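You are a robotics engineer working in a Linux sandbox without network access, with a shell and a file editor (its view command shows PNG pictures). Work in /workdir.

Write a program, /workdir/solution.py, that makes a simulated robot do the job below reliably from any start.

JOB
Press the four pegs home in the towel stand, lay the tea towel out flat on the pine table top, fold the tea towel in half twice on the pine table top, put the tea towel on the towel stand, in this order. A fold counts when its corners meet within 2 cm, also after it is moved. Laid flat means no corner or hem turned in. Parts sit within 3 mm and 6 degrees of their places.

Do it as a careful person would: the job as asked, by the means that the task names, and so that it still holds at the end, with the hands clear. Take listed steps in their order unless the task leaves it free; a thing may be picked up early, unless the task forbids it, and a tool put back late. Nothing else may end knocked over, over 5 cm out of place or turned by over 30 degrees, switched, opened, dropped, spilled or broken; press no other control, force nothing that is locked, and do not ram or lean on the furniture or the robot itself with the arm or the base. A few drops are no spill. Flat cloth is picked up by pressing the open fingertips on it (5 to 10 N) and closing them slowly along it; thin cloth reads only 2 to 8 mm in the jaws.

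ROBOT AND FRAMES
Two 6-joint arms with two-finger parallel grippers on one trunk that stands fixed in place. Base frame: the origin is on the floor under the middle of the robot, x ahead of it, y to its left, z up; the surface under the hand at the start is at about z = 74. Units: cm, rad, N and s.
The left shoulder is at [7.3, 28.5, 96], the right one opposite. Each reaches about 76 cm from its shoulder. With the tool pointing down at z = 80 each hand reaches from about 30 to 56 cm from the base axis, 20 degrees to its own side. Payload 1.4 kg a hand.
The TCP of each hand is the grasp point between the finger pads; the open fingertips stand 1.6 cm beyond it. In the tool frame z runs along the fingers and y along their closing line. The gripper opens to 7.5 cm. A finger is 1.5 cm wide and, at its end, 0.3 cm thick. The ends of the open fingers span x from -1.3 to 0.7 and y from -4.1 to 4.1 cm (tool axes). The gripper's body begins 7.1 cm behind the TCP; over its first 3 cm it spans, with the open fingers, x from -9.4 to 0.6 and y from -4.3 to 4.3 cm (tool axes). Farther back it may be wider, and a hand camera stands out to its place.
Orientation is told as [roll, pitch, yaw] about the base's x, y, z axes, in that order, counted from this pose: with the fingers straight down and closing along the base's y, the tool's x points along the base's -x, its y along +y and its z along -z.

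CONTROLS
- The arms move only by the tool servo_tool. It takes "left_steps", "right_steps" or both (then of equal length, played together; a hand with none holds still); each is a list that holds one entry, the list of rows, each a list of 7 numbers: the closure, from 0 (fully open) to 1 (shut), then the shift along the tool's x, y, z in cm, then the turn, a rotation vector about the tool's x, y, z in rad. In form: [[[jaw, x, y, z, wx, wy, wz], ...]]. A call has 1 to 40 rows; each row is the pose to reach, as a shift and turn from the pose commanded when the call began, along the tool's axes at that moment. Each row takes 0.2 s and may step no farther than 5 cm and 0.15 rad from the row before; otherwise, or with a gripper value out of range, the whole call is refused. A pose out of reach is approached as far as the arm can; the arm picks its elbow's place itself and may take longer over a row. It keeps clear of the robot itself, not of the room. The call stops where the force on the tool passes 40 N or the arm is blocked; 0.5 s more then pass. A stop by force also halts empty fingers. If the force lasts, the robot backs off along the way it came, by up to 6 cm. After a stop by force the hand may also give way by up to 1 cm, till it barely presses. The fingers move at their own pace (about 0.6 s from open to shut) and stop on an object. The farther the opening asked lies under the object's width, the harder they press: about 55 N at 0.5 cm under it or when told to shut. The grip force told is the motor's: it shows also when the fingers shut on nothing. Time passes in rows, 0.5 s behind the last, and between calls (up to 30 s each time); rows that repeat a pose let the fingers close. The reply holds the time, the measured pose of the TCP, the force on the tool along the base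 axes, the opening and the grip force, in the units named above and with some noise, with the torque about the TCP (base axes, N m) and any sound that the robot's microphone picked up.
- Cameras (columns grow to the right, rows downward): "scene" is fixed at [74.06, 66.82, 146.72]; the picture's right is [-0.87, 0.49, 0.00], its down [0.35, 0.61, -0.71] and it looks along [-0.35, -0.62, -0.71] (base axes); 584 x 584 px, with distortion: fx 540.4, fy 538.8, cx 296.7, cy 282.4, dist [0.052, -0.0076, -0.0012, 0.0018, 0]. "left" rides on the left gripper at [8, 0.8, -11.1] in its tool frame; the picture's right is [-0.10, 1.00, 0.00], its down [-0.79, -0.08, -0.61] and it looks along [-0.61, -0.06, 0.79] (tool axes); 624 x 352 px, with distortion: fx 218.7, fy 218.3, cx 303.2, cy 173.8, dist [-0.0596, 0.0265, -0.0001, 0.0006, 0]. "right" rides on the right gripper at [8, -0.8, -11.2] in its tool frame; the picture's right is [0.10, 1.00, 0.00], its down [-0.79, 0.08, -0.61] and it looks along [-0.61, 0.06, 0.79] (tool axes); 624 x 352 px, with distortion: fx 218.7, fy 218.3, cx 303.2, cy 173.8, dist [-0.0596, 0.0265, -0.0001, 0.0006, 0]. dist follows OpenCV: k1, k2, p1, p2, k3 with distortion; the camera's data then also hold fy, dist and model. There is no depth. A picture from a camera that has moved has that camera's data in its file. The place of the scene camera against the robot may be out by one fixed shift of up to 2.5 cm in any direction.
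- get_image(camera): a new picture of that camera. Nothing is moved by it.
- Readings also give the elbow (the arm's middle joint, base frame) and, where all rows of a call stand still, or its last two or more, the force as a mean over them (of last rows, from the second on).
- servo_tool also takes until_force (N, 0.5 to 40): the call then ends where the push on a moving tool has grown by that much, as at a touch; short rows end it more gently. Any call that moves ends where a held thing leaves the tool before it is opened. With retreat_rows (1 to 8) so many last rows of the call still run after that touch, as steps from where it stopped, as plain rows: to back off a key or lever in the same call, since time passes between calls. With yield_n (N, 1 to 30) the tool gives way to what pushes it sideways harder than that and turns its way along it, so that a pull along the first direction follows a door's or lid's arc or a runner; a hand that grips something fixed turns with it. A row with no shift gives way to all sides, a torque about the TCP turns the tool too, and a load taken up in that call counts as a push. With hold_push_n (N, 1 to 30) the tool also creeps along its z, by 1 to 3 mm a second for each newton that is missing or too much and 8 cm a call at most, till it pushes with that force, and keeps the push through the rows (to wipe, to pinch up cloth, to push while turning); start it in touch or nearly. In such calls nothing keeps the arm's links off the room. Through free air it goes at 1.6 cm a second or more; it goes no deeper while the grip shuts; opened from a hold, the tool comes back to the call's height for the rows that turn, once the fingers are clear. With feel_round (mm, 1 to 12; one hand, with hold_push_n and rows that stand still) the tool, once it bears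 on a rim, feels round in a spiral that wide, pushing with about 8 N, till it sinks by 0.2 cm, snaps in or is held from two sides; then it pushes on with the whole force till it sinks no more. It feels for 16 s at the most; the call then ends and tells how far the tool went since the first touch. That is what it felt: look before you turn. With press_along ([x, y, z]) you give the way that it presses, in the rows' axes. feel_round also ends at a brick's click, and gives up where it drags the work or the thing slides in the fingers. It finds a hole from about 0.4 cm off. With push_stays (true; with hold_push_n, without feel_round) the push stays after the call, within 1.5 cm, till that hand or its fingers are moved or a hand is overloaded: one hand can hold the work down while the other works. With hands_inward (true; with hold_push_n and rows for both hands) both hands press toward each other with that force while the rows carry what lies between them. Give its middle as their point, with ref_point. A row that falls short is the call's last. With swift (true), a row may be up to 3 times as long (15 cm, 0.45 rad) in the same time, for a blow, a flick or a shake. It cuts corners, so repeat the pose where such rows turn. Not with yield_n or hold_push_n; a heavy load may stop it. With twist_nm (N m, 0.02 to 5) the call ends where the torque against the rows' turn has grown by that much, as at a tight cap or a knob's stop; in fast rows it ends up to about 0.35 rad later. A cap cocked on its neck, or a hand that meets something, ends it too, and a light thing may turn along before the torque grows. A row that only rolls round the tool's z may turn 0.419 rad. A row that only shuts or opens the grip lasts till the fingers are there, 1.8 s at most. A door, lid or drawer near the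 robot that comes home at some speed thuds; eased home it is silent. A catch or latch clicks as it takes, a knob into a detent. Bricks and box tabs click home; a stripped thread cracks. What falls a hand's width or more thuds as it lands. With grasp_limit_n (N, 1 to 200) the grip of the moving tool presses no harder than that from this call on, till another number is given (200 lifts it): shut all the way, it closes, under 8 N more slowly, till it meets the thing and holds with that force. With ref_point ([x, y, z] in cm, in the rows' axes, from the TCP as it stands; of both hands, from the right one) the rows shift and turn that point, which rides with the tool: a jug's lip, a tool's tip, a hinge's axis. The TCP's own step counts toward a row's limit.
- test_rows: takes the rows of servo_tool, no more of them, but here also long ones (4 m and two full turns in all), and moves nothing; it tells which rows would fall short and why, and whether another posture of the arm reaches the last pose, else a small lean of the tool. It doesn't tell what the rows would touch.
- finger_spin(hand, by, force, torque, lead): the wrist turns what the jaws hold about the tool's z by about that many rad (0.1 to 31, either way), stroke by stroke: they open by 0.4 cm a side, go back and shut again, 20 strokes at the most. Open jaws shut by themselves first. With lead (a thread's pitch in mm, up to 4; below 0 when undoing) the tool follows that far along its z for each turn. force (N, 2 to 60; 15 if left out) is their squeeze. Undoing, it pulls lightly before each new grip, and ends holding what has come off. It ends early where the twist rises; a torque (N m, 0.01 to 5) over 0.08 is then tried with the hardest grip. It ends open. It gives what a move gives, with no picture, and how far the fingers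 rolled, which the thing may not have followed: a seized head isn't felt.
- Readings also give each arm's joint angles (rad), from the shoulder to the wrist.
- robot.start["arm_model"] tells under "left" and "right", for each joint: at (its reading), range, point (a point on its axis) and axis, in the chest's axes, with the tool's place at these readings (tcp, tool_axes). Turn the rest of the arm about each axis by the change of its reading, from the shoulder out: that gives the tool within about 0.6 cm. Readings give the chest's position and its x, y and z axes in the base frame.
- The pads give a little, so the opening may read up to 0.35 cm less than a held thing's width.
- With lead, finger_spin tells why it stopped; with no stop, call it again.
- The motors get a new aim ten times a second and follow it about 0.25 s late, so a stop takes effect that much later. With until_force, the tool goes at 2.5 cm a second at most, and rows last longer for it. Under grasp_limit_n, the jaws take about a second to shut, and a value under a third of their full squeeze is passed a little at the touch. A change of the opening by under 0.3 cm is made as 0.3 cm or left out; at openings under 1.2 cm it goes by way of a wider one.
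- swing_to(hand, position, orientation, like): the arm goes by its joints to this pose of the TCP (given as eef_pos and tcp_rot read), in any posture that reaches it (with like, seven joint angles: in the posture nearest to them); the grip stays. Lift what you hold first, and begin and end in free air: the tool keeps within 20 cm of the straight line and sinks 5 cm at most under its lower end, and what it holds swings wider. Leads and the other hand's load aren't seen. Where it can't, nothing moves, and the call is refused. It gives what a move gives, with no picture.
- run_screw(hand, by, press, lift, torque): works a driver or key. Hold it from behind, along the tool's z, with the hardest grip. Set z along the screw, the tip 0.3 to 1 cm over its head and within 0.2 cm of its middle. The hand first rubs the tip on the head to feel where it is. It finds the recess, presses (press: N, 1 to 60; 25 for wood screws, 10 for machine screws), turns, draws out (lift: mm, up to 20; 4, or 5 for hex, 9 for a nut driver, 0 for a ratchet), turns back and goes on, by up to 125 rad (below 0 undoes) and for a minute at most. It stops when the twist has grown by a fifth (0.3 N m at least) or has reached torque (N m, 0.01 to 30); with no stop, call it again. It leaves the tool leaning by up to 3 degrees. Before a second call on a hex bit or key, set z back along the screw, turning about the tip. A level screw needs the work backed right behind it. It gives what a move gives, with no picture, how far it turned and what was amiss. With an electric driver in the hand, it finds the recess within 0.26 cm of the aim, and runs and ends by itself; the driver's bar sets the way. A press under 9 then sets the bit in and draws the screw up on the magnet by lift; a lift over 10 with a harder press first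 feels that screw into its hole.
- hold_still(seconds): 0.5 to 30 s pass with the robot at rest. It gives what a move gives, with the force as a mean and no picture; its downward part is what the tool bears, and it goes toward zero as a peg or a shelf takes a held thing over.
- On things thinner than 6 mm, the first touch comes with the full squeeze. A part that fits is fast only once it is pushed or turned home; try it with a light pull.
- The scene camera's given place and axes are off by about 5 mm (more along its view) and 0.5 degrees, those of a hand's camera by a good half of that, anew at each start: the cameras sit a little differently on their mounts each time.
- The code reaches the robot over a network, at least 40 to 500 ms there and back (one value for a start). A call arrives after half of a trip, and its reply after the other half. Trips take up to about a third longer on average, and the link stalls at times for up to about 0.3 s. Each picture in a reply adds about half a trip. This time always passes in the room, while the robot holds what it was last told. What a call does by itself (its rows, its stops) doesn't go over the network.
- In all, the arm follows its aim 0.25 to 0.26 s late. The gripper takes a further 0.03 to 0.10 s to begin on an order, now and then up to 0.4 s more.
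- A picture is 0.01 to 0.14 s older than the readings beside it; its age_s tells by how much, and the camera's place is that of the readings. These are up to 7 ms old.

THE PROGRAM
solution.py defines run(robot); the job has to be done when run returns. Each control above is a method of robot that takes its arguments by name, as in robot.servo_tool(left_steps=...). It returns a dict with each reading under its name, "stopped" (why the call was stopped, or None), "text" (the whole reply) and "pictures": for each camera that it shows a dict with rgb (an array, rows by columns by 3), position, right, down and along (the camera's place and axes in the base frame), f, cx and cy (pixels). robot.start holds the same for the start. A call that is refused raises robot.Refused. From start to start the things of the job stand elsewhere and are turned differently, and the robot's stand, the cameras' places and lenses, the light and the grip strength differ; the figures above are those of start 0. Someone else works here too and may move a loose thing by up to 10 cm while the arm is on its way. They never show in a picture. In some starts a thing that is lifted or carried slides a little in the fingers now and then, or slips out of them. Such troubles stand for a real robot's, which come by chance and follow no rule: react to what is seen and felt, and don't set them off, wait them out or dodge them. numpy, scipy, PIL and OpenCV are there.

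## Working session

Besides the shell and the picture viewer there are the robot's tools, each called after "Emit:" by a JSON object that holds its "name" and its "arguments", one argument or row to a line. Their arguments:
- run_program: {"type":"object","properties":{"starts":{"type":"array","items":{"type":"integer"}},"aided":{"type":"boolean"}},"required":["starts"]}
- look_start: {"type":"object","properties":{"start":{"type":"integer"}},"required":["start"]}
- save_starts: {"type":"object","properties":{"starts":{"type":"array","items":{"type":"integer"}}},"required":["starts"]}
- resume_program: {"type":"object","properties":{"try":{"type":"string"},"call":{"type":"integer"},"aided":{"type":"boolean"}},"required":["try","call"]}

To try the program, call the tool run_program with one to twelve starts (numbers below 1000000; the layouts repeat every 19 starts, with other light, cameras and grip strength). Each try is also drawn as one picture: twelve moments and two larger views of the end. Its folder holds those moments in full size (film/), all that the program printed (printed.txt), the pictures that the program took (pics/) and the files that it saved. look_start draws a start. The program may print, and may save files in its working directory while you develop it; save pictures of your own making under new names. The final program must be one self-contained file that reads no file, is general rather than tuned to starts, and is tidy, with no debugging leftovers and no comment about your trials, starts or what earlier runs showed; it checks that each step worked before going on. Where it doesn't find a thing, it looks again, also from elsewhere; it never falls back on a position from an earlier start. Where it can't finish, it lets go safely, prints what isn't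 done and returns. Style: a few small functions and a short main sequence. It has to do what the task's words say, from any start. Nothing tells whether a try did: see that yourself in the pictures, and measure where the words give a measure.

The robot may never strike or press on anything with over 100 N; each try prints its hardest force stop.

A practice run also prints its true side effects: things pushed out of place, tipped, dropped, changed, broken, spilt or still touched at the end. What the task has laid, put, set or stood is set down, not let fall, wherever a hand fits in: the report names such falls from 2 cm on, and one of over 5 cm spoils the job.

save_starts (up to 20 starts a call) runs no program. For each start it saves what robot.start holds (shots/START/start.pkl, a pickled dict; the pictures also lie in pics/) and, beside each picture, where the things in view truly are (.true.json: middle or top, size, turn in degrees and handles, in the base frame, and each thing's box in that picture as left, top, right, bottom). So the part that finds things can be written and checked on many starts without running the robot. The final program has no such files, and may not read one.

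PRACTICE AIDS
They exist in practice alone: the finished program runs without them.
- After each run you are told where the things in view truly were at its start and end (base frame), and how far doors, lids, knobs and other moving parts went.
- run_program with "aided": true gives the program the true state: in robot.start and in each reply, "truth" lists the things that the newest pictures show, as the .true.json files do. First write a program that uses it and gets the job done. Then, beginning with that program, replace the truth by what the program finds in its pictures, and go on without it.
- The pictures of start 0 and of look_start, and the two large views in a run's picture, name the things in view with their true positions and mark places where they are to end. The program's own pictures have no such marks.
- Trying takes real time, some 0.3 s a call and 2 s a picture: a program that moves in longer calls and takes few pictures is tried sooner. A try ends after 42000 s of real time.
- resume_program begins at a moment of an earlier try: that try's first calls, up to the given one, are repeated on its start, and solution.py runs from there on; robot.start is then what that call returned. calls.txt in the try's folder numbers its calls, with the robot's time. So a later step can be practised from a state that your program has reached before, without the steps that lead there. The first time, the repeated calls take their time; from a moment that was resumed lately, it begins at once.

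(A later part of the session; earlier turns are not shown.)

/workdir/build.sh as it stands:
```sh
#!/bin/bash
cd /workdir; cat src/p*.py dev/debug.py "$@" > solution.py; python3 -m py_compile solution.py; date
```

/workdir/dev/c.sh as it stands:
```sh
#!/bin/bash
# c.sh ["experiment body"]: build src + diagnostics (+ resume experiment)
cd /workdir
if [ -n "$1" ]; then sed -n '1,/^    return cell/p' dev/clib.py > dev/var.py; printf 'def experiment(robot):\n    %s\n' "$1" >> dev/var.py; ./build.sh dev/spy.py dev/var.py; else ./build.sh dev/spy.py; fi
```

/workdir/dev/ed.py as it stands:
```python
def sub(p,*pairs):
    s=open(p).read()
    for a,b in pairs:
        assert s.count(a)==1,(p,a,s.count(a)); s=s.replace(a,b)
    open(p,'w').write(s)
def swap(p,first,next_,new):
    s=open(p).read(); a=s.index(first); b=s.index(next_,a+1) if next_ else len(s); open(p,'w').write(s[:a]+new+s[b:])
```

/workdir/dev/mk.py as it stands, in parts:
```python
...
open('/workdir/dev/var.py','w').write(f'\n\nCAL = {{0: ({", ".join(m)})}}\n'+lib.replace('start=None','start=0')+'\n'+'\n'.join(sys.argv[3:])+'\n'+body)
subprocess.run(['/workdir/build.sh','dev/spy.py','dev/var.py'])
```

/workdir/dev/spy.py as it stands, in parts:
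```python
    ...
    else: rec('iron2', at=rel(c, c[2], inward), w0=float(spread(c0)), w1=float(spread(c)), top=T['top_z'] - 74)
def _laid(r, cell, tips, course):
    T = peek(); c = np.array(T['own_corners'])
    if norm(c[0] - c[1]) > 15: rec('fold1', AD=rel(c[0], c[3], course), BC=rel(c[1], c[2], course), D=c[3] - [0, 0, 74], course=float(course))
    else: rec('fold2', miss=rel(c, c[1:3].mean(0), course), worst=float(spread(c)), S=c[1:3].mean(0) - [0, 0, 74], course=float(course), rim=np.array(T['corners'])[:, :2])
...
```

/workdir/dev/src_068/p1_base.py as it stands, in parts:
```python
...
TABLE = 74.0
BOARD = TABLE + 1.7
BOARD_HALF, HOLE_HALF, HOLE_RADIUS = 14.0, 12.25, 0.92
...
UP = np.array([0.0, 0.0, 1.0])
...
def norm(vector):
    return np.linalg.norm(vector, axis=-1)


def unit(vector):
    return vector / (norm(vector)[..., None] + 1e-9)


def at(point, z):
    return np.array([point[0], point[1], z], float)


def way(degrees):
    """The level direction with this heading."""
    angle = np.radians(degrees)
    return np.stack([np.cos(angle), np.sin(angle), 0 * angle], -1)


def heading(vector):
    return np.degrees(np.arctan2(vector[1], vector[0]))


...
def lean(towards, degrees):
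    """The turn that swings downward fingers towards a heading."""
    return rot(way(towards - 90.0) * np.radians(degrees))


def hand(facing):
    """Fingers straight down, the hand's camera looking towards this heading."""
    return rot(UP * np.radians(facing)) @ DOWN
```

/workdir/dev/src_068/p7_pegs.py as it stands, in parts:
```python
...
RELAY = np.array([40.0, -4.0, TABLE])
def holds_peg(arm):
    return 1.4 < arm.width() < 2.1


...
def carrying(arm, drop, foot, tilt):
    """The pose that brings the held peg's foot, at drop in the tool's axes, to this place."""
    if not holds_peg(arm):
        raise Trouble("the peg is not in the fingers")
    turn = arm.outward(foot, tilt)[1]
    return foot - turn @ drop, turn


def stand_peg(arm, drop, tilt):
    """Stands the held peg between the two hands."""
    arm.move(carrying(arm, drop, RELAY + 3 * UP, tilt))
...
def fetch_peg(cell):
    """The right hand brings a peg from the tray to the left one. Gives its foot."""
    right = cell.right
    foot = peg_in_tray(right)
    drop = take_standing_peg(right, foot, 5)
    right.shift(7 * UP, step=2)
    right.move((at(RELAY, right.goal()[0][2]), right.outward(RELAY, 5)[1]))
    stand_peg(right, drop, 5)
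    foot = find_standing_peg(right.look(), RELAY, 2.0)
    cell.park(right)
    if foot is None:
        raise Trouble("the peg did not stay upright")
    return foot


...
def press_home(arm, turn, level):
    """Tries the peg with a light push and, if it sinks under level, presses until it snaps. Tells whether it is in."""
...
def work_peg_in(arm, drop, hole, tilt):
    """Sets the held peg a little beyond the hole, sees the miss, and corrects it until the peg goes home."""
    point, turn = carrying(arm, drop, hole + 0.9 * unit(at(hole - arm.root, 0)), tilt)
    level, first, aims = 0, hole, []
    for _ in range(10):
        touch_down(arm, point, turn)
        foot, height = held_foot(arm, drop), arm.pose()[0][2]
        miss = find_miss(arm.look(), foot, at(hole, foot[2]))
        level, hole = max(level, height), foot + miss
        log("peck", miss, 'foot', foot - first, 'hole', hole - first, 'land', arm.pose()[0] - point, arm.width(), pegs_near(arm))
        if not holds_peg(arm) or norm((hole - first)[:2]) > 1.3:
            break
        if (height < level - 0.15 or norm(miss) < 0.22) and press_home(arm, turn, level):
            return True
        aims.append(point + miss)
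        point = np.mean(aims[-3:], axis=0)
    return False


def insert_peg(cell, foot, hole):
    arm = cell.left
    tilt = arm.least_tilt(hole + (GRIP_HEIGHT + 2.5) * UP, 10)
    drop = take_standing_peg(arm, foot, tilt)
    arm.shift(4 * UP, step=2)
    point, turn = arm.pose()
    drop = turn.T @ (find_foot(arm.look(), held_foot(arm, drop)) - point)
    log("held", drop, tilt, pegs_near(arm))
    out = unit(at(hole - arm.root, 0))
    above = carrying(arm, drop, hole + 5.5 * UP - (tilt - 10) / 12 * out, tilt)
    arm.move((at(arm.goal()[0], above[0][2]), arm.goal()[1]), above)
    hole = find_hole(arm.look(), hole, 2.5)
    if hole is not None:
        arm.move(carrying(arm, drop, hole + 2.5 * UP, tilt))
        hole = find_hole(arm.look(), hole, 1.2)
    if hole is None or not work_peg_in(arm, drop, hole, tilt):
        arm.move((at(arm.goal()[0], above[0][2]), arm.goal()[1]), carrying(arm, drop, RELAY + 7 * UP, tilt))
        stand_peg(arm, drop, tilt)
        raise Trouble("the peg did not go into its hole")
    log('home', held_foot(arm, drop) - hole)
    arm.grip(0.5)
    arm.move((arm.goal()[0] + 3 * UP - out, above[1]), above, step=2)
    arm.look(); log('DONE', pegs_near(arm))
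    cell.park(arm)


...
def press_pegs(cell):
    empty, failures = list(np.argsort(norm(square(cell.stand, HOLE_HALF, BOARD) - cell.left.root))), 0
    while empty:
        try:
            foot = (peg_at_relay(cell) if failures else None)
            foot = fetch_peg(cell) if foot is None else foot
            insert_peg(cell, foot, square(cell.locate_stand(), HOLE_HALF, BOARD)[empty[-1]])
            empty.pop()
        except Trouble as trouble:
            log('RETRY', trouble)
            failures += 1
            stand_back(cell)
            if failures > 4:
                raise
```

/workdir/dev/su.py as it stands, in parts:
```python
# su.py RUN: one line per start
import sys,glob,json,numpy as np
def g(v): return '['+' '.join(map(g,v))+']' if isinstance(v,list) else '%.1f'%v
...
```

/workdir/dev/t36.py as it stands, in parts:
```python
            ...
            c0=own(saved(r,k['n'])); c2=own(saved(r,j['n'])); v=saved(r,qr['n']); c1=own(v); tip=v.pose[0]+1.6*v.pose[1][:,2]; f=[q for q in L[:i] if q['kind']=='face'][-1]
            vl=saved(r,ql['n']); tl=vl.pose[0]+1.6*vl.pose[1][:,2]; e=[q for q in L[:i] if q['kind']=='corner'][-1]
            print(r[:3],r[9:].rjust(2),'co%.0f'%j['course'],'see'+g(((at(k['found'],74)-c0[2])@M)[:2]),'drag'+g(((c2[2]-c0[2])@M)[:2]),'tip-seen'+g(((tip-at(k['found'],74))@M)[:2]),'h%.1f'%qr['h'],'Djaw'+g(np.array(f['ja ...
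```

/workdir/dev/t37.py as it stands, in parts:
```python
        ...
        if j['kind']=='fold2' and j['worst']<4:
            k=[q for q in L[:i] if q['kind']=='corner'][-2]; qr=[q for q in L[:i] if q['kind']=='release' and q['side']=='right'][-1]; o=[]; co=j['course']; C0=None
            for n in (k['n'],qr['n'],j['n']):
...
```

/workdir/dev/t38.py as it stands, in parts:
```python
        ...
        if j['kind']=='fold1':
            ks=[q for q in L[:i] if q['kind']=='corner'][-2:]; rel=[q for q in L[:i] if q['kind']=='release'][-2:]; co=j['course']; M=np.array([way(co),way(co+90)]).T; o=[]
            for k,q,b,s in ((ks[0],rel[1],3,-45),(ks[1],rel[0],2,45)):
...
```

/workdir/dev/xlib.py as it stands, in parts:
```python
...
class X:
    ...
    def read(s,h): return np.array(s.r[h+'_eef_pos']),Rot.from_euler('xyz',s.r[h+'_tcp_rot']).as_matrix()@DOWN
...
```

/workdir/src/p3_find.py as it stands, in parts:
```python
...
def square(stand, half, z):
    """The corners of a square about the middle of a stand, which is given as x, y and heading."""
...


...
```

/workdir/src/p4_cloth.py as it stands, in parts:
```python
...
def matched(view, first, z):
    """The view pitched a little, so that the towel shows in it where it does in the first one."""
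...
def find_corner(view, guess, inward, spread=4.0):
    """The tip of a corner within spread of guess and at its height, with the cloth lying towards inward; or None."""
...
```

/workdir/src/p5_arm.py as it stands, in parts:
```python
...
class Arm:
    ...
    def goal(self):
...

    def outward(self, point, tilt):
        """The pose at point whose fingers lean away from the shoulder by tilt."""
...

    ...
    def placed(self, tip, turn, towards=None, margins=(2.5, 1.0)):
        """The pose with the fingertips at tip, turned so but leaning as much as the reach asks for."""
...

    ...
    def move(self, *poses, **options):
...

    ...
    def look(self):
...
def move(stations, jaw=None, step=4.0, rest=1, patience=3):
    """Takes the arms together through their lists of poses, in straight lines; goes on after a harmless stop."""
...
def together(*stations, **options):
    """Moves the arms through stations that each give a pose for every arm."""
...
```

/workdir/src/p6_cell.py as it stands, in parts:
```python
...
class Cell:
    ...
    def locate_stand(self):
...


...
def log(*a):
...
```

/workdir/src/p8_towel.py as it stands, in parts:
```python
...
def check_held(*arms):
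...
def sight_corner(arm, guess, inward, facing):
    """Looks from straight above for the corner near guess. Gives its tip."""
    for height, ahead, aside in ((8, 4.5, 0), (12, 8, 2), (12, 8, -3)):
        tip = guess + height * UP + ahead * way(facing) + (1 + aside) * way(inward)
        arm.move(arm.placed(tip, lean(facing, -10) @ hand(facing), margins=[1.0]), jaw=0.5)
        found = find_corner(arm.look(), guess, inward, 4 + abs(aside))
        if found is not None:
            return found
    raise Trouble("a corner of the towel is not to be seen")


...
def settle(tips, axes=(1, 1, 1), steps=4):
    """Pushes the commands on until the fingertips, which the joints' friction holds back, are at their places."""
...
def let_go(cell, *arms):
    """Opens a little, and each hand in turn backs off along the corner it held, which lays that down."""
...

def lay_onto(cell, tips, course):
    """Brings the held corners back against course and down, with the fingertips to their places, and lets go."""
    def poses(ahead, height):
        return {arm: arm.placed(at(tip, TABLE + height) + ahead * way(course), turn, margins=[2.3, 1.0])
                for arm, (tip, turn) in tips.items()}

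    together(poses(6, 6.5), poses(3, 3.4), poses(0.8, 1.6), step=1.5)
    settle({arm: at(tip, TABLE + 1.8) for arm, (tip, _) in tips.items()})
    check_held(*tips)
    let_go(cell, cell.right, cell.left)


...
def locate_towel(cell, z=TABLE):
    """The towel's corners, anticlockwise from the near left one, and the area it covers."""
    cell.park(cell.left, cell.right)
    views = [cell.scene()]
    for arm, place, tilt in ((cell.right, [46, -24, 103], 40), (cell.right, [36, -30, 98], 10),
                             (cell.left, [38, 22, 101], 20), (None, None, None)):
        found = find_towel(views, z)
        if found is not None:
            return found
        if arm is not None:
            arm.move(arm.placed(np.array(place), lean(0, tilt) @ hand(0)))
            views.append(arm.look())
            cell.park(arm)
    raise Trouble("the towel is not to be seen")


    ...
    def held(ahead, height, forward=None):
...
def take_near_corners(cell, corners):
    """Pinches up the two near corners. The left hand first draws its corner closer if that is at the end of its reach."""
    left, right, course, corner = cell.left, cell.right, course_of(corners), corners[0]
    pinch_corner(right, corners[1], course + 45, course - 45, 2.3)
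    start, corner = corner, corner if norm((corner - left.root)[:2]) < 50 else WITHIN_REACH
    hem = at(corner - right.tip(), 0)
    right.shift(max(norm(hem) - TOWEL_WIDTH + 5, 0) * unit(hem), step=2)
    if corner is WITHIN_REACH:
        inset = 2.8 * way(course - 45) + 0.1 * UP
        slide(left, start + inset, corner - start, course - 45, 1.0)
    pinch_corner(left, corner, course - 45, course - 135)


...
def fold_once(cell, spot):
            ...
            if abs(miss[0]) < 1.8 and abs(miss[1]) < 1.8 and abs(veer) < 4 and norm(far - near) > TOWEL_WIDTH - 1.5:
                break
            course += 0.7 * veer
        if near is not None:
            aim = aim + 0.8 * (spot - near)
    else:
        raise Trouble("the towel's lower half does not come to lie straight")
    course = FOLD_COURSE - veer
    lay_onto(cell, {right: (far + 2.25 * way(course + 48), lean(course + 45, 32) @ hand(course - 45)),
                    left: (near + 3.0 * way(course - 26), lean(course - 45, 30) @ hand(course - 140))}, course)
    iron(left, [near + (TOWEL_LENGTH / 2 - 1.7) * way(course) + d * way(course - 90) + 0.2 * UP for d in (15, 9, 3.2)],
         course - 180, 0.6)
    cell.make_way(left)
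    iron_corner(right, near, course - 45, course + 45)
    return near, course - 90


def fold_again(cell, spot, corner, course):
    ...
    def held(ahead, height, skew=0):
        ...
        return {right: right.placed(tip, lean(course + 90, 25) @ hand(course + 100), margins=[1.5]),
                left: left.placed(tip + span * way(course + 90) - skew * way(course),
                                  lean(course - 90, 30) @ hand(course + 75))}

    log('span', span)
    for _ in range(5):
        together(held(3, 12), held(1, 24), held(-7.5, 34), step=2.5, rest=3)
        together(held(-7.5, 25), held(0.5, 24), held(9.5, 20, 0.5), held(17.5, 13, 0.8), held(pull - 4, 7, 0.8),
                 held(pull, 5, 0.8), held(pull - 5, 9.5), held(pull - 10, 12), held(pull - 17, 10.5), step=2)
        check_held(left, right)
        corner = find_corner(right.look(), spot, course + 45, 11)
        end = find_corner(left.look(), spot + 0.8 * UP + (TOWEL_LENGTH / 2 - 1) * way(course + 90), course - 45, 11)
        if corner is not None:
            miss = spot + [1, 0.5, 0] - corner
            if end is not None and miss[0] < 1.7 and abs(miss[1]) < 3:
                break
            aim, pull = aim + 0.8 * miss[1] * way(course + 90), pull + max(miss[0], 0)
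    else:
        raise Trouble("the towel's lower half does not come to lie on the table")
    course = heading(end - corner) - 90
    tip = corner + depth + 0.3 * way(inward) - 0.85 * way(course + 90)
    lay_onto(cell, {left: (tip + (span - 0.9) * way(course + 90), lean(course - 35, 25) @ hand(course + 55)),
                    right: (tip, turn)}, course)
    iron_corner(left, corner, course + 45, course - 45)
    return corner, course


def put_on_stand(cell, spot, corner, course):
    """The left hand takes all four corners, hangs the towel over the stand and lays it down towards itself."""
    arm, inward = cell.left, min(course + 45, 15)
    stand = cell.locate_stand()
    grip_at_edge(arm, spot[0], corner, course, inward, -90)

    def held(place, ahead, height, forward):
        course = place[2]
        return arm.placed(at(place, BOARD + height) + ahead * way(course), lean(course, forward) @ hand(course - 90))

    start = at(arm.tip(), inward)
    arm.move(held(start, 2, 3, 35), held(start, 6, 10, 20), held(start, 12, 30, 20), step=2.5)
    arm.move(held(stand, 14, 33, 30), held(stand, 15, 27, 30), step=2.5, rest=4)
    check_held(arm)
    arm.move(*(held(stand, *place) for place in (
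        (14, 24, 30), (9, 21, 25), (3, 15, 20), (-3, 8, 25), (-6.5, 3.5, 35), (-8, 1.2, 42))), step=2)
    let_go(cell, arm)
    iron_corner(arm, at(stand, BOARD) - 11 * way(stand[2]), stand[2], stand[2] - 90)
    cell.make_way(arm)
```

```bash
cd /workdir; cat > /tmp/e.py <<'EOF'
exec(open('dev/ed.py').read())
T='src/p8_towel.py'
sub(T,("views.append(arm.look())","views.append(matched(arm.look(), views[0], z))"),
("for height, ahead, aside in ((8, 4.5, 0), (12, 8, 2), (12, 8, -3)):","for height, ahead, aside in ((8, 4.5, 0), (10, 2, 2), (10, 2, -3), (12, 7, 0)):"),
("course - 45, 2.3)","course - 45, 2.1)"),
("""    lay_onto(cell, {right: (far + 2.25 * way(course + 48), lean(course + 45, 32) @ hand(course - 45)),
                    left: (near + 3.0 * way(course - 26), lean(course - 45, 30) @ hand(course - 140))}, course)
""","""    lay_onto(cell, {right: (far + 1.15 * way(course + 75), lean(course + 45, 32) @ hand(course - 45)),
                    left: (near + 2.1 * way(course - 48), lean(course - 45, 30) @ hand(course - 140))},
             course, far, [right])
"""),
("held(pull - 5, 9.5), held(pull - 10, 12), held(pull - 17, 10.5), step=2)","held(pull - 5, 10), held(pull - 11, 13.5), held(pull - 17, 12.5), step=2)"),
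("                    right: (tip, turn)}, course)","                    right: (tip, turn)}, course, corner, [left, right])"),
("""    stand = cell.locate_stand()
    grip_at_edge""","""    stand = cell.locate_stand()
    stand = at(stand, np.clip(stand[2], *heading(at(stand, 0) - 8 * way(0) - arm.root) + np.array([-8, 45])))
    grip_at_edge"""),
("(-8, 1.2, 42)","(-8, 1.2, 40)"),
)
swap(T,"def lay_onto","\n\n# ----",'''def lay_onto(cell, tips, course, corner, following):
    """Brings the held corners back against course and down, with the fingertips to their places, and lets go.

    The right hand takes a last look at the corner under it; the following hands go by that."""
    def places(ahead, height):
        return {arm: at(tip + shift * (arm in following), TABLE + height) + ahead * way(course)
                for arm, (tip, _) in tips.items()}

    def poses(ahead, height):
        return {arm: arm.placed(tip, tips[arm][1], margins=[2.3, 1.0]) for arm, tip in places(ahead, height).items()}

    shift = np.zeros(3)
    together(poses(6, 7), poses(3, 3.8), poses(1.3, 2), step=1.5)
    seen = find_corner(cell.right.look(), corner, course + 45, 3.5)
    shift = shift if seen is None else seen - corner
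    log('close look', seen is not None, shift @ way(course), shift @ way(course + 90))
    together(poses(0.8, 1.6), step=1.5)
    settle(places(0, 1.8))
    check_held(*tips)
    let_go(cell, cell.right, cell.left)
''')
sub('dev/spy.py',("def _laid(r, cell, tips, course):","def _laid(r, cell, tips, course, *a):"))
for f in ('t35','t38'): sub(f'dev/{f}.py',("if q['kind']=='corner'][-2:]","if q['kind']=='corner'][-3:]"))
sub('dev/t36.py',("if q['kind']=='corner'][-2]","if q['kind']=='corner'][-3]"),("if q['kind']=='corner'][-1]","if q['kind']=='corner'][-2]"))
sub('dev/t37.py',("if q['kind']=='corner'][-2]","if q['kind']=='corner'][-3]"))
EOF
python3 /tmp/e.py; grep -n "RETRY\|!!" runs/094_start30/log.txt | head -20; grep -n "held\|carried\|peck" runs/094_start30/log.txt | cut -c1-230 | head -24
```

```text
13:  94.4 c55 p20   !! servo_tool snap None
23: 157.4 c95 p34   !! servo_tool snap None
29: 207.0 c127 p44   !! servo_tool thud, thud stopped in row 13 (left hand): the held thing left the tool; the commanded pose is now the measured one
30: 208.7 c128 p44   !! servo_tool thud None
31: 208.7 c129 p45 RETRY the peg is not in the fingers
40: 286.3 c178 p60   !! servo_tool snap None
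44: 317.8 c198 p66 RETRY the peg is not in the fingers
45: 347.6 c217 p71 RETRY the peg is not in the fingers
46: 377.9 c236 p76 RETRY the peg is not in the fingers
47: 407.8 c255 p81 RETRY the peg is not in the fingers
3:  43.6 c26 p10 carried 1.62 [true [40.5, -3.9, 79.9] tilt 1 inhand [-1.0, -0.0, 1.6] tohole ]
4:  64.6 c40 p15 held [2.22, 0.09, 3.32] 40 [true [40.2, -3.5, 79.9] tilt 1 inhand [0.3, 0.0, 1.1] tohole ]
6:  74.9 c46 p18 peck [-0.5, -0.62, 0.0] foot [0.73, 0.42, -0.05] hole [0.23, -0.2, -0.05] land [-0.11, 0.18, -0.05] 1.67 [true [66.2, 47.8, 78.7] tilt 1 inhand [0.2, -0.2, 1.0] tohole [-0.51, -0.46]]
8:  78.9 c48 p19 peck [0.15, 0.18, 0.0] foot [0.29, -0.31, -0.2] hole [0.44, -0.13, -0.2] land [-0.06, 0.07, -0.2] 1.67 [true [65.8, 47.1, 78.6] tilt 1 inhand [0.1, -0.2, 1.0] tohole [-0.11, 0.24]]
11:  87.0 c52 p20 peck [0.36, 0.06, 0.0] foot [0.24, -0.24, -0.51] hole [0.6, -0.18, -0.51] land [-0.17, 0.04, -0.51] 1.65 [true [65.8, 47.2, 78.3] tilt 1 inhand [0.1, -0.2, 1.0] tohole [-0.11, 0.14]]
17: 120.4 c72 p25 carried 1.65 [true [40.1, -3.8, 79.9] tilt 4 inhand [-0.9, -0.0, 1.3] tohole ]
18: 141.7 c86 p30 held [1.09, 0.1, 3.83] 26 [true [40.2, -3.3, 80.3] tilt 1 inhand [-0.2, 0.1, 1.1] tohole ]
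20: 151.0 c92 p33 peck [-0.51, -0.38, 0.0] foot [0.71, 0.09, -0.18] hole [0.2, -0.29, -0.18] land [-0.16, 0.19, -0.18] 1.65 [true [61.6, 23.4, 78.7] tilt 1 inhand [-0.4, -0.1, 1.0] tohole [-0.36, -0.29]]
22: 154.8 c94 p34 peck [0.13, -0.09, 0.0] foot [0.22, -0.26, -0.57] hole [0.35, -0.35, -0.57] land [-0.13, 0.24, -0.56] 1.65 [true [61.1, 23.1, 78.3] tilt 1 inhand [-0.4, -0.0, 1.0] tohole [0.14, 0.01]]
27: 181.8 c112 p39 carried 1.64 [true [40.5, -3.9, 80.1] tilt 1 inhand [-0.7, -0.2, 1.5] tohole ]
28: 202.5 c126 p44 held [0.04, 0.02, 4.34] 10 [true [40.2, -3.8, 80.0] tilt 1 inhand [-0.5, 0.1, 1.4] tohole ]
29: 207.0 c127 p44   !! servo_tool thud, thud stopped in row 13 (left hand): the held thing left the tool; the commanded pose is now the measured one
32: 242.0 c151 p51 carried 1.62 [true [40.2, -4.1, 79.9] tilt 0 inhand [-0.9, -0.2, 1.2] tohole ]
33: 263.1 c165 p56 held [0.11, 0.03, 4.24] 10 [true [40.1, -3.8, 80.2] tilt 1 inhand [-0.4, 0.0, 1.2] tohole ]
35: 272.9 c171 p59 peck [-0.32, -0.43, 0.0] foot [0.64, 0.41, -0.18] hole [0.32, -0.02, -0.18] land [-0.11, -0.04, -0.18] 1.67 [true [41.8, 51.9, 78.7] tilt 0 inhand [-0.6, -0.2, 1.1] tohole [-0.54, -0.41]]
37: 276.8 c173 p60 peck [0.04, 0.08, 0.0] foot [0.22, -0.01, -0.31] hole [0.26, 0.07, -0.31] land [-0.21, -0.02, -0.31] 1.65 [true [41.4, 51.5, 78.6] tilt 2 inhand [-0.6, -0.2, 1.1] tohole [-0.14, -0.01]]
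```

```bash
cd /workdir; cat > /tmp/e.py <<'EOF'
exec(open('dev/ed.py').read())
P='src/p7_pegs.py'
sub(P,("""        if not holds_peg(arm) or norm((hole - first)[:2]) > 1.3:
            break
        if (height < level - 0.15 or norm(miss) < 0.22) and press_home(arm, turn, level):
            return True
        aims.append(point + miss)
""","""        if not holds_peg(arm):
            break
        if (height < level - 0.15 or norm(miss) < 0.22) and press_home(arm, turn, level):
            return True
        if norm((hole - first)[:2]) > 1.3:
            hole, miss = first, at(first - foot, 0) + 0.5 * out
        aims.append(point + miss)
"""),
("""    point, turn = carrying(arm, drop, hole + 0.9 * unit(at(hole - arm.root, 0)), tilt)
    level, first, aims = 0, hole, []
""","""    level, first, aims, out = 0, hole, [], unit(at(hole - arm.root, 0))
    point, turn = carrying(arm, drop, hole + 0.9 * out, tilt)
"""),
("""    arm.move((at(arm.goal()[0], above[0][2]), arm.goal()[1]), above)
""","""    arm.move(carrying(arm, drop, hole + 2.5 * UP + 5 * unit(at(RELAY - hole, 0)) - (tilt - 10) / 12 * out, tilt), above, step=2.5)
"""),
("norm(square(cell.stand, HOLE_HALF, BOARD) - cell.left.root)","norm(square(cell.stand, HOLE_HALF, BOARD) - RELAY)"),
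("""    right.shift(7 * UP, step=2)
    right.move((at(RELAY, right.goal()[0][2]), right.outward(RELAY, 5)[1]))
""","""    right.shift(7 * UP, step=2)
    right.move((at(RELAY, right.goal()[0][2]), right.outward(RELAY, 5)[1]), step=2.5)
"""),
)
EOF
python3 /tmp/e.py; dev/c.sh
```

```text
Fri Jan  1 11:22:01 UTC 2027
```

Emit:
{"name": "run_program", "arguments": {
  "starts": [38,39,40,41,42,43,44,45,46,47,48,49],
  "aided": true
}}

```text
start 38: the program ran to its end; ended at 713 s after 501 calls; force stops 0; side effects: none; picture: runs/095_start38/film.png
truly, at the start (base frame, cm): towel stand middle [47.8, 27.0, 74.8], turned -93.0 degrees; pine peg middle [35.9, -19.9, 77.4], turned -88.0 degrees; pine peg middle [36.2, -25.0, 77.4], turned -88.0 degrees; pine peg middle [36.4, -30.2, 77.4], turned -88.0 degrees; pine peg middle [36.6, -35.4, 77.4], turned -88.0 degrees; tea towel middle [58.4, -30.1, 75.2], its own corners [[44.1, -16.2, 74.1], [46.0, -40.5, 74.1], [71.2, -42.8, 74.1], [70.9, -19.5, 74.1]], 48% lying open; pine table top top [69.5, 40.0, 74.0], turned -90.0 degrees; towel stand top [47.8, 27.0, 75.7], turned -93.0 degrees; peg tray middle [36.3, -27.6, 74.6], turned -88.0 degrees
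truly, at the end (base frame, cm): towel stand middle [47.8, 27.1, 74.8], turned -93.0 degrees; pine peg middle [59.2, 14.1, 77.5], turned -36.0 degrees; pine peg middle [60.7, 38.5, 77.5], turned -6.0 degrees; pine peg middle [34.8, 15.7, 77.5], turned -19.0 degrees; tea towel middle [49.0, 29.3, 76.3], its own corners [[37.0, 27.2, 76.2], [36.6, 27.6, 75.8], [36.9, 28.2, 76.0], [37.4, 27.9, 76.1]], 26% lying open; pine table top top [69.5, 40.0, 74.0], turned -90.0 degrees; towel stand top [47.8, 27.1, 75.7], turned -93.0 degrees; peg tray middle [36.3, -27.6, 74.6], turned -88.0 degrees
real s 1432

start 39: the program ran to its end; ended at 589 s after 416 calls; force stops 0; side effects: none; picture: runs/095_start39/film.png
truly, at the start (base frame, cm): towel stand middle [51.6, 34.0, 74.8], turned -111.0 degrees; pine peg middle [37.6, -23.8, 77.4], turned -94.0 degrees; pine peg middle [37.2, -29.0, 77.4], turned -94.0 degrees; pine peg middle [36.9, -34.2, 77.4], turned -94.0 degrees; pine peg middle [36.5, -39.4, 77.4], turned -94.0 degrees; tea towel middle [58.4, -30.1, 75.2], its own corners [[44.1, -16.2, 74.1], [46.0, -40.5, 74.1], [71.2, -42.8, 74.1], [70.9, -19.5, 74.1]], 48% lying open; pine table top top [69.5, 40.0, 74.0], turned -90.0 degrees; towel stand top [51.6, 34.0, 75.7], turned -111.0 degrees; peg tray middle [37.1, -31.6, 74.6], turned -94.0 degrees
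truly, at the end (base frame, cm): towel stand middle [51.4, 34.0, 74.8], turned -111.0 degrees; pine peg middle [67.2, 41.1, 77.5], turned -9.0 degrees; pine peg middle [44.3, 49.8, 77.5], turned 15.0 degrees; pine peg middle [35.7, 26.9, 77.5], turned -9.0 degrees; pine peg middle [58.5, 18.3, 77.5], turned -5.0 degrees; tea towel middle [52.5, 35.0, 76.2], its own corners [[40.2, 33.4, 76.2], [40.8, 33.7, 75.8], [40.1, 34.6, 75.9], [40.4, 33.7, 76.1]], 27% lying open; pine table top top [69.5, 40.0, 74.0], turned -90.0 degrees; towel stand top [51.4, 34.0, 75.7], turned -111.0 degrees; peg tray middle [37.1, -31.6, 74.6], turned -94.0 degrees
real s 1133

start 40: the program ran to its end; ended at 793 s after 407 calls; force stops 1, the hardest at 40 N; side effects: none; picture: runs/095_start40/film.png
truly, at the start (base frame, cm): towel stand middle [49.7, 41.4, 74.8], turned -82.0 degrees; pine peg middle [37.3, -19.6, 77.4], turned -95.0 degrees; pine peg middle [36.9, -24.8, 77.4], turned -95.0 degrees; pine peg middle [36.5, -30.0, 77.4], turned -95.0 degrees; pine peg middle [36.0, -35.2, 77.4], turned -95.0 degrees; tea towel middle [58.4, -30.1, 75.2], its own corners [[44.1, -16.2, 74.1], [46.0, -40.5, 74.1], [71.2, -42.8, 74.1], [70.9, -19.5, 74.1]], 48% lying open; pine table top top [69.5, 40.0, 74.0], turned -90.0 degrees; towel stand top [49.7, 41.4, 75.7], turned -82.0 degrees; peg tray middle [36.7, -27.4, 74.6], turned -95.0 degrees
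truly, at the end (base frame, cm): towel stand middle [49.6, 41.4, 74.8], turned -82.0 degrees; pine peg middle [63.4, 30.9, 77.5], turned -30.0 degrees; pine peg middle [60.1, 55.1, 77.5], turned 3.0 degrees; pine peg middle [35.9, 51.8, 77.5], turned 21.0 degrees; pine peg middle [39.2, 27.6, 77.5], turned -7.0 degrees; tea towel middle [49.8, 42.5, 76.6], its own corners [[38.8, 38.1, 76.4], [38.3, 38.9, 75.8], [38.3, 39.8, 76.0], [39.5, 40.1, 76.2]], 25% lying open; pine table top top [69.5, 40.0, 74.0], turned -90.0 degrees; towel stand top [49.6, 41.4, 75.7], turned -82.0 degrees; peg tray middle [36.7, -27.4, 74.6], turned -95.0 degrees
real s 1492

start 41: the program ran to its end; ended at 585 s after 413 calls; force stops 0; side effects: none; picture: runs/095_start41/film.png
truly, at the start (base frame, cm): towel stand middle [51.1, 34.1, 74.8], turned -65.0 degrees; pine peg middle [35.9, -23.4, 77.4], turned -89.0 degrees; pine peg middle [36.0, -28.6, 77.4], turned -89.0 degrees; pine peg middle [36.1, -33.8, 77.4], turned -89.0 degrees; pine peg middle [36.2, -39.0, 77.4], turned -89.0 degrees; tea towel middle [58.4, -30.1, 75.2], its own corners [[44.1, -16.2, 74.1], [46.0, -40.5, 74.1], [71.2, -42.8, 74.1], [70.9, -19.5, 74.1]], 48% lying open; pine table top top [69.5, 40.0, 74.0], turned -90.0 degrees; towel stand top [51.1, 34.1, 75.7], turned -65.0 degrees; peg tray middle [36.0, -31.2, 74.6], turned -89.0 degrees
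truly, at the end (base frame, cm): towel stand middle [51.0, 34.1, 74.8], turned -65.0 degrees; pine peg middle [57.0, 50.3, 77.5], turned 2.0 degrees; pine peg middle [34.8, 40.1, 77.5], turned 5.0 degrees; pine peg middle [67.2, 28.2, 77.5], turned 7.0 degrees; pine peg middle [45.1, 17.9, 77.5], turned -6.0 degrees; tea towel middle [51.4, 35.8, 76.6], its own corners [[40.6, 30.4, 76.8], [41.6, 30.4, 75.8], [40.5, 31.0, 75.8], [42.0, 31.4, 76.1]], 26% lying open; pine table top top [69.5, 40.0, 74.0], turned -90.0 degrees; towel stand top [51.0, 34.1, 75.7], turned -65.0 degrees; peg tray middle [36.0, -31.2, 74.6], turned -89.0 degrees
real s 1197

start 42: the program ran to its end; ended at 830 s after 420 calls; force stops 0; side effects: none; picture: runs/095_start42/film.png
truly, at the start (base frame, cm): towel stand middle [52.1, 24.2, 74.8], turned -116.0 degrees; pine peg middle [36.4, -20.9, 77.4], turned -86.0 degrees; pine peg middle [36.8, -26.1, 77.4], turned -86.0 degrees; pine peg middle [37.2, -31.3, 77.4], turned -86.0 degrees; pine peg middle [37.5, -36.5, 77.4], turned -86.0 degrees; tea towel middle [58.4, -30.1, 75.2], its own corners [[44.1, -16.2, 74.1], [46.0, -40.5, 74.1], [71.2, -42.8, 74.1], [70.9, -19.5, 74.1]], 48% lying open; pine table top top [69.5, 40.0, 74.0], turned -90.0 degrees; towel stand top [52.1, 24.2, 75.7], turned -116.0 degrees; peg tray middle [37.0, -28.7, 74.6], turned -86.0 degrees
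truly, at the end (base frame, cm): towel stand middle [52.1, 24.2, 74.8], turned -116.0 degrees; pine peg middle [35.8, 18.6, 77.5], turned -39.0 degrees; pine peg middle [46.5, 40.5, 77.5], turned 4.0 degrees; pine peg middle [68.4, 29.8, 77.5], turned -1.0 degrees; pine peg middle [57.7, 7.9, 77.5], turned -14.0 degrees; tea towel middle [53.1, 25.0, 76.4], its own corners [[41.6, 28.0, 76.2], [41.1, 27.9, 75.8], [41.4, 28.1, 76.0], [44.0, 30.2, 76.1]], 25% lying open; pine table top top [69.5, 40.0, 74.0], turned -90.0 degrees; towel stand top [52.1, 24.2, 75.7], turned -116.0 degrees; peg tray middle [37.0, -28.7, 74.6], turned -86.0 degrees
real s 1658

start 43: the program ran to its end; ended at 664 s after 420 calls; force stops 0; side effects: none; picture: runs/095_start43/film.png
truly, at the start (base frame, cm): towel stand middle [49.5, 34.2, 74.8], turned -69.0 degrees; pine peg middle [38.3, -23.5, 77.4], turned -93.0 degrees; pine peg middle [38.0, -28.7, 77.4], turned -93.0 degrees; pine peg middle [37.7, -33.9, 77.4], turned -93.0 degrees; pine peg middle [37.4, -39.1, 77.4], turned -93.0 degrees; tea towel middle [58.4, -30.1, 75.2], its own corners [[44.1, -16.2, 74.1], [46.0, -40.5, 74.1], [71.2, -42.8, 74.1], [70.9, -19.5, 74.1]], 48% lying open; pine table top top [69.5, 40.0, 74.0], turned -90.0 degrees; towel stand top [49.5, 34.2, 75.7], turned -69.0 degrees; peg tray middle [37.8, -31.3, 74.6], turned -93.0 degrees
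truly, at the end (base frame, cm): towel stand middle [49.2, 34.2, 74.8], turned -69.0 degrees; pine peg middle [33.4, 41.3, 77.5], turned 2.0 degrees; pine peg middle [56.3, 50.0, 77.5], turned 7.0 degrees; pine peg middle [65.0, 27.2, 77.5], turned -3.0 degrees; pine peg middle [42.1, 18.5, 77.5], turned -11.0 degrees; tea towel middle [50.3, 35.6, 76.4], its own corners [[40.0, 29.5, 76.5], [39.5, 29.9, 75.8], [39.0, 30.4, 75.8], [40.0, 29.7, 76.1]], 27% lying open; pine table top top [69.5, 40.0, 74.0], turned -90.0 degrees; towel stand top [49.2, 34.2, 75.7], turned -69.0 degrees; peg tray middle [37.8, -31.3, 74.6], turned -93.0 degrees
real s 1286

start 44: the program ran to its end; ended at 276 s after 217 calls; force stops 1, the hardest at 40 N; side effects: tea towel is still touched; picture: runs/095_start44/film.png
truly, at the start (base frame, cm): towel stand middle [50.0, 33.9, 74.8], turned -97.0 degrees; pine peg middle [35.8, -19.5, 77.4], turned -89.0 degrees; pine peg middle [35.9, -24.7, 77.4], turned -89.0 degrees; pine peg middle [36.0, -29.9, 77.4], turned -89.0 degrees; pine peg middle [36.0, -35.1, 77.4], turned -89.0 degrees; tea towel middle [58.4, -30.1, 75.2], its own corners [[44.1, -16.2, 74.1], [46.0, -40.5, 74.1], [71.2, -42.8, 74.1], [70.9, -19.5, 74.1]], 48% lying open; pine table top top [69.5, 40.0, 74.0], turned -90.0 degrees; towel stand top [50.0, 33.9, 75.7], turned -97.0 degrees; peg tray middle [35.9, -27.3, 74.6], turned -89.0 degrees
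truly, at the end (base frame, cm): towel stand middle [49.8, 33.9, 74.8], turned -96.0 degrees; pine peg middle [60.6, 20.4, 77.5], turned -33.0 degrees; pine peg middle [63.3, 44.6, 77.5], turned -1.0 degrees; pine peg middle [39.1, 47.4, 77.5], turned 18.0 degrees; pine peg middle [36.3, 23.1, 77.5], turned -7.0 degrees; tea towel middle [58.0, -29.6, 75.2], its own corners [[43.9, -15.9, 74.1], [45.3, -31.5, 76.6], [71.3, -42.9, 74.1], [70.9, -19.5, 74.1]], 49% lying open; pine table top top [69.5, 40.0, 74.0], turned -90.0 degrees; towel stand top [49.8, 33.9, 75.7], turned -96.0 degrees; peg tray middle [35.9, -27.3, 74.6], turned -89.0 degrees
<run_path>.Trouble: a corner of the towel is not to be seen
real s 411

start 45: the program ran to its end; ended at 606 s after 399 calls; force stops 0; side effects: none; picture: runs/095_start45/film.png
truly, at the start (base frame, cm): towel stand middle [48.9, 41.0, 74.8], turned -74.0 degrees; pine peg middle [37.4, -23.5, 77.4], turned -94.0 degrees; pine peg middle [37.1, -28.7, 77.4], turned -94.0 degrees; pine peg middle [36.8, -33.9, 77.4], turned -94.0 degrees; pine peg middle [36.5, -39.1, 77.4], turned -94.0 degrees; tea towel middle [58.4, -30.1, 75.2], its own corners [[44.1, -16.2, 74.1], [46.0, -40.5, 74.1], [71.2, -42.8, 74.1], [70.9, -19.5, 74.1]], 48% lying open; pine table top top [69.5, 40.0, 74.0], turned -90.0 degrees; towel stand top [48.9, 41.0, 75.7], turned -74.0 degrees; peg tray middle [37.0, -31.3, 74.6], turned -94.0 degrees
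truly, at the end (base frame, cm): towel stand middle [48.9, 41.0, 74.8], turned -74.0 degrees; pine peg middle [57.2, 56.1, 77.5], turned 6.0 degrees; pine peg middle [33.7, 49.3, 77.6], turned 18.0 degrees; pine peg middle [63.9, 32.6, 77.5], turned 0.0 degrees; pine peg middle [40.5, 25.9, 77.5], turned 1.0 degrees; tea towel middle [50.2, 42.9, 76.5], its own corners [[39.1, 38.8, 76.5], [39.5, 37.9, 75.8], [38.3, 38.6, 75.9], [39.6, 38.1, 76.1]], 26% lying open; pine table top top [69.5, 40.0, 74.0], turned -90.0 degrees; towel stand top [48.9, 41.0, 75.7], turned -74.0 degrees; peg tray middle [37.0, -31.3, 74.6], turned -94.0 degrees
real s 1201

start 46: the program ran to its end; ended at 707 s after 412 calls; force stops 0; side effects: none; picture: runs/095_start46/film.png
truly, at the start (base frame, cm): towel stand middle [50.2, 30.3, 74.8], turned -72.0 degrees; pine peg middle [37.4, -20.1, 77.4], turned -91.0 degrees; pine peg middle [37.3, -25.3, 77.4], turned -91.0 degrees; pine peg middle [37.3, -30.5, 77.4], turned -91.0 degrees; pine peg middle [37.2, -35.7, 77.4], turned -91.0 degrees; tea towel middle [58.4, -30.1, 75.2], its own corners [[44.1, -16.2, 74.1], [46.0, -40.5, 74.1], [71.2, -42.8, 74.1], [70.9, -19.5, 74.1]], 48% lying open; pine table top top [69.5, 40.0, 74.0], turned -90.0 degrees; towel stand top [50.2, 30.3, 75.7], turned -72.0 degrees; peg tray middle [37.3, -27.9, 74.6], turned -91.0 degrees
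truly, at the end (base frame, cm): towel stand middle [50.1, 30.2, 74.8], turned -72.0 degrees; pine peg middle [34.7, 38.1, 77.5], turned -7.0 degrees; pine peg middle [58.0, 45.6, 77.5], turned -5.0 degrees; pine peg middle [65.4, 22.3, 77.5], turned -12.0 degrees; pine peg middle [42.1, 14.9, 77.5], turned -14.0 degrees; tea towel middle [50.4, 31.5, 76.5], its own corners [[40.8, 25.4, 76.5], [39.6, 26.2, 75.8], [39.7, 26.4, 76.0], [41.1, 27.2, 76.1]], 25% lying open; pine table top top [69.5, 40.0, 74.0], turned -90.0 degrees; towel stand top [50.1, 30.2, 75.7], turned -72.0 degrees; peg tray middle [37.3, -27.9, 74.6], turned -91.0 degrees
real s 1390

start 47: the program ran to its end; ended at 278 s after 213 calls; force stops 0; side effects: tea towel is still touched; picture: runs/095_start47/film.png
truly, at the start (base frame, cm): towel stand middle [50.0, 35.6, 74.8], turned -95.0 degrees; pine peg middle [37.8, -24.1, 77.4], turned -89.0 degrees; pine peg middle [37.9, -29.3, 77.4], turned -89.0 degrees; pine peg middle [38.0, -34.5, 77.4], turned -89.0 degrees; pine peg middle [38.1, -39.7, 77.4], turned -89.0 degrees; tea towel middle [58.4, -30.0, 75.2], its own corners [[44.1, -16.1, 74.1], [46.0, -40.4, 74.1], [71.2, -42.7, 74.1], [70.9, -19.5, 74.1]], 48% lying open; pine table top top [69.5, 40.0, 74.0], turned -90.0 degrees; towel stand top [50.0, 35.6, 75.7], turned -95.0 degrees; peg tray middle [38.0, -31.9, 74.6], turned -89.0 degrees
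truly, at the end (base frame, cm): towel stand middle [49.9, 35.6, 74.8], turned -95.0 degrees; pine peg middle [63.2, 46.6, 77.5], turned 1.0 degrees; pine peg middle [38.8, 48.8, 77.5], turned 22.0 degrees; pine peg middle [61.0, 22.3, 77.5], turned -2.0 degrees; pine peg middle [36.7, 24.5, 77.5], turned -1.0 degrees; tea towel middle [58.1, -29.8, 75.2], its own corners [[43.7, -16.0, 74.2], [45.5, -32.6, 76.7], [71.3, -42.8, 74.1], [70.9, -19.5, 74.1]], 49% lying open; pine table top top [69.5, 40.0, 74.0], turned -90.0 degrees; towel stand top [49.9, 35.6, 75.7], turned -95.0 degrees; peg tray middle [38.0, -31.9, 74.6], turned -89.0 degrees
<run_path>.Trouble: a corner of the towel is not to be seen
real s 402

start 48: the program ran to its end; ended at 649 s after 409 calls; force stops 0; side effects: none; picture: runs/095_start48/film.png
truly, at the start (base frame, cm): towel stand middle [51.4, 29.5, 74.8], turned -75.0 degrees; pine peg middle [36.8, -19.6, 77.4], turned -87.0 degrees; pine peg middle [37.1, -24.8, 77.4], turned -87.0 degrees; pine peg middle [37.3, -30.0, 77.4], turned -87.0 degrees; pine peg middle [37.6, -35.2, 77.4], turned -87.0 degrees; tea towel middle [58.4, -30.1, 75.2], its own corners [[44.1, -16.2, 74.1], [46.0, -40.5, 74.1], [71.2, -42.8, 74.1], [70.9, -19.5, 74.1]], 48% lying open; pine table top top [69.5, 40.0, 74.0], turned -90.0 degrees; towel stand top [51.4, 29.5, 75.7], turned -75.0 degrees; peg tray middle [37.2, -27.4, 74.6], turned -87.0 degrees
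truly, at the end (base frame, cm): towel stand middle [51.0, 29.5, 74.8], turned -75.0 degrees; pine peg middle [66.0, 20.8, 77.5], turned -31.0 degrees; pine peg middle [59.7, 44.4, 77.5], turned 0.0 degrees; pine peg middle [36.1, 38.1, 77.5], turned 10.0 degrees; pine peg middle [42.4, 14.5, 77.5], turned -18.0 degrees; tea towel middle [51.3, 32.3, 76.4], its own corners [[40.3, 27.2, 76.6], [41.4, 28.2, 75.8], [39.6, 28.2, 76.0], [40.6, 28.4, 76.4]], 26% lying open; pine table top top [69.5, 40.0, 74.0], turned -90.0 degrees; towel stand top [51.0, 29.5, 75.7], turned -75.0 degrees; peg tray middle [37.2, -27.4, 74.6], turned -87.0 degrees
real s 1250

start 49: the program ran to its end; ended at 591 s after 437 calls; force stops 0; side effects: none; picture: runs/095_start49/film.png
truly, at the start (base frame, cm): towel stand middle [51.5, 37.4, 74.8], turned -100.0 degrees; pine peg middle [36.8, -21.0, 77.4], turned -94.0 degrees; pine peg middle [36.4, -26.2, 77.4], turned -94.0 degrees; pine peg middle [36.1, -31.4, 77.4], turned -94.0 degrees; pine peg middle [35.8, -36.5, 77.4], turned -94.0 degrees; tea towel middle [58.4, -30.1, 75.2], its own corners [[44.1, -16.2, 74.1], [46.0, -40.5, 74.1], [71.2, -42.8, 74.1], [70.9, -19.5, 74.1]], 48% lying open; pine table top top [69.5, 40.0, 74.0], turned -90.0 degrees; towel stand top [51.5, 37.4, 75.7], turned -100.0 degrees; peg tray middle [36.3, -28.8, 74.6], turned -94.0 degrees
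truly, at the end (base frame, cm): towel stand middle [51.0, 37.2, 74.8], turned -100.0 degrees; pine peg middle [41.2, 51.4, 77.5], turned 13.0 degrees; pine peg middle [65.5, 47.2, 78.1], turned 3.0 degrees; pine peg middle [60.8, 23.0, 77.5], turned -17.0 degrees; pine peg middle [36.8, 27.3, 77.5], turned 4.0 degrees; tea towel middle [52.6, 39.5, 76.4], its own corners [[40.1, 37.0, 76.0], [40.4, 38.3, 75.8], [40.8, 40.2, 76.0], [40.7, 37.1, 75.9]], 27% lying open; pine table top top [69.5, 40.0, 74.0], turned -90.0 degrees; towel stand top [51.0, 37.2, 75.7], turned -100.0 degrees; peg tray middle [36.3, -28.8, 74.6], turned -94.0 degrees
real s 1169
```

```bash
cd /workdir; python3 dev/su.py 095; grep -h "close look\|RETRY\|Trouble\|Error" runs/095*/log.txt | cut -c1-110 | tr '\n' '|'
```

```text
38 F33.6/39.4 AD[-0.5 -0.4 0.4] BC[0.2 0.3 0.7] w0.25 z[-2.4 -2.2] f2 1.3 [[0.7 -0.6 0.6] [0.1 -0.2 -0.1] [-0.1 0.2 0.1] [0.5 0.3 0.2]] i1.1 w0.39 z[-2.0 -1.3 -1.7 -1.7] i1.0 END 1.0 [1.0 2.2]
39 F33.5/39.4 AD[-0.1 -0.3 0.3] BC[0.5 0.6 0.9] w0.26 z[-2.4 -2.2] f2 1.6 [[0.9 -0.8 0.6] [0.4 -0.1 -0.1] [-0.4 0.1 0.1] [0.6 -0.5 0.4]] i1.5 w0.41 z[-2.9 -1.3 -2.6 -2.6] i1.2 END 1.2 [0.4 0.9]
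40 F33.4/39.4 AD[-1.6 -0.3 0.2] BC[-0.3 0.1 0.2] w0.20 z[-2.2 -1.2] f2 1.9 [[0.8 -0.6 0.8] [0.2 -0.4 -0.1] [-0.2 0.4 0.1] [0.8 1.2 0.3]] i1.8 w0.41 z[-3.1 -2.4 -2.8 -2.0] i2.1 END 2.1 [0.5 1.0]
41 F33.5/38.7 AD[-1.5 0.8 0.9] BC[0.9 0.8 1.0] w0.26 z[-2.7 -0.8] f2 2.2 [[0.6 -0.2 2.0] [0.3 -0.1 0.0] [-0.3 0.1 0.0] [0.8 0.9 0.3]] i1.9 w0.42 z[-3.3 -1.5 -2.7 -1.4] i1.9 END 1.9 [-0.2 1.4]
42 F33.7/39.5 AD[-0.7 -0.4 0.3] BC[0.0 0.5 0.6] w0.26 z[-2.1 -1.7] f2 3.6 [[-0.2 0.5 0.5] [0.1 -0.2 -0.1] [-0.1 0.2 0.1] [-0.9 3.3 0.2]] i3.6 w0.36 z[-2.9 -1.9 -2.0 -1.3] i3.7 END 3.7 [0.6 0.7]
43 F33.5/39.0 AD[-0.0 0.1 0.4] BC[0.8 0.9 1.0] w0.27 z[-2.3 -1.6] f2 1.5 [[0.8 -0.3 0.8] [0.4 -0.2 -0.1] [-0.4 0.2 0.1] [0.9 -0.3 0.2]] i1.2 w0.37 z[-1.9 -1.2 -1.9 -1.5] i1.5 END 1.5 [0.8 1.4]
44 
45 F33.8/39.7 AD[-0.3 -0.2 0.4] BC[0.9 0.3 0.7] w0.26 z[-2.7 -2.2] f2 1.2 [[-0.1 0.3 0.7] [0.6 0.1 0.0] [-0.6 -0.1 0.0] [0.4 -0.1 0.4]] i1.2 w0.41 z[-2.8 -1.6 -2.8 -2.4] i1.4 END 1.4 [0.4 1.8]
46 F33.3/39.6 AD[-1.3 -0.5 1.0] BC[-0.3 0.3 0.4] w0.24 z[-2.9 -2.1] f2 1.9 [[1.3 -0.6 0.6] [0.1 -0.2 -0.1] [-0.1 0.2 0.1] [0.8 1.3 0.2]] i1.8 w0.41 z[-2.2 -2.0 -2.2 -1.4] i1.9 END 1.9 [0.2 0.9]
47 
48 F33.7/39.5 AD[-1.1 -0.1 0.2] BC[-0.1 0.4 0.6] w0.22 z[-2.0 -1.3] f2 1.8 [[1.0 -0.9 1.1] [0.2 -0.1 -0.2] [-0.2 0.1 0.2] [0.8 0.4 0.8]] i1.6 w0.39 z[-2.9 -0.5 -2.7 -2.1] i1.8 END 1.8 [0.1 2.7]
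49 F33.5/39.3 AD[-0.2 0.6 0.2] BC[-2.0 1.2 -0.2] w0.25 z[-2.8 -1.7] f2 3.4 [[1.2 -2.2 0.2] [0.4 -0.8 -0.1] [-0.4 0.8 0.1] [1.4 -1.7 0.1]] i3.4 w0.29 z[-2.8 -1.5 -1.5 -2.0] i3.3 END 3.3 [1.2 2.2]
 168.5 c124 p42 RETRY the peg did not go into its hole| 498.4 c351 p124 close look True -0.55 -0.25| 610.5 c425 p144 close look True -0.46 0.22| 397.7 c277 p98 close look True -0.49 0.12| 504.7 c353 p118 close look True -1.03 0.87| 516.8 c263 p94 close look True -0.09 0.08| 661.7 c338 p114 close look True 0.18 0.45| 376.1 c264 p95 close look True -0.57 -0.25| 488.3 c340 p115 close look True -0.26 0.18| 519.6 c265 p94 close look True -0.44 0.47| 687.5 c345 p116 close look True -0.55 0.47| 423.2 c264 p95 close look True -0.73 -0.04| 544.3 c340 p115 close look True -0.24 0.15|    raise Trouble("a corner of the towel is not to be seen")|<run_path>.Trouble: a corner of the towel is not to be seen| 404.2 c265 p95 close look True -0.42 0.22| 518.3 c338 p115 close look True -0.47 0.33| 458.7 c268 p95 close look True -0.46 -0.08| 592.3 c342 p115 close look True -0.07 -0.04|    raise Trouble("a corner of the towel is not to be seen")|<run_path>.Trouble: a corner of the towel is not to be seen| 420.0 c262 p92 close look True 0.19 0.19| 529.1 c329 p110 close look True -0.14 0.49| 378.7 c277 p100 close look True -0.46 -0.33| 483.5 c354 p120 close look True -0.27 0.58|
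```

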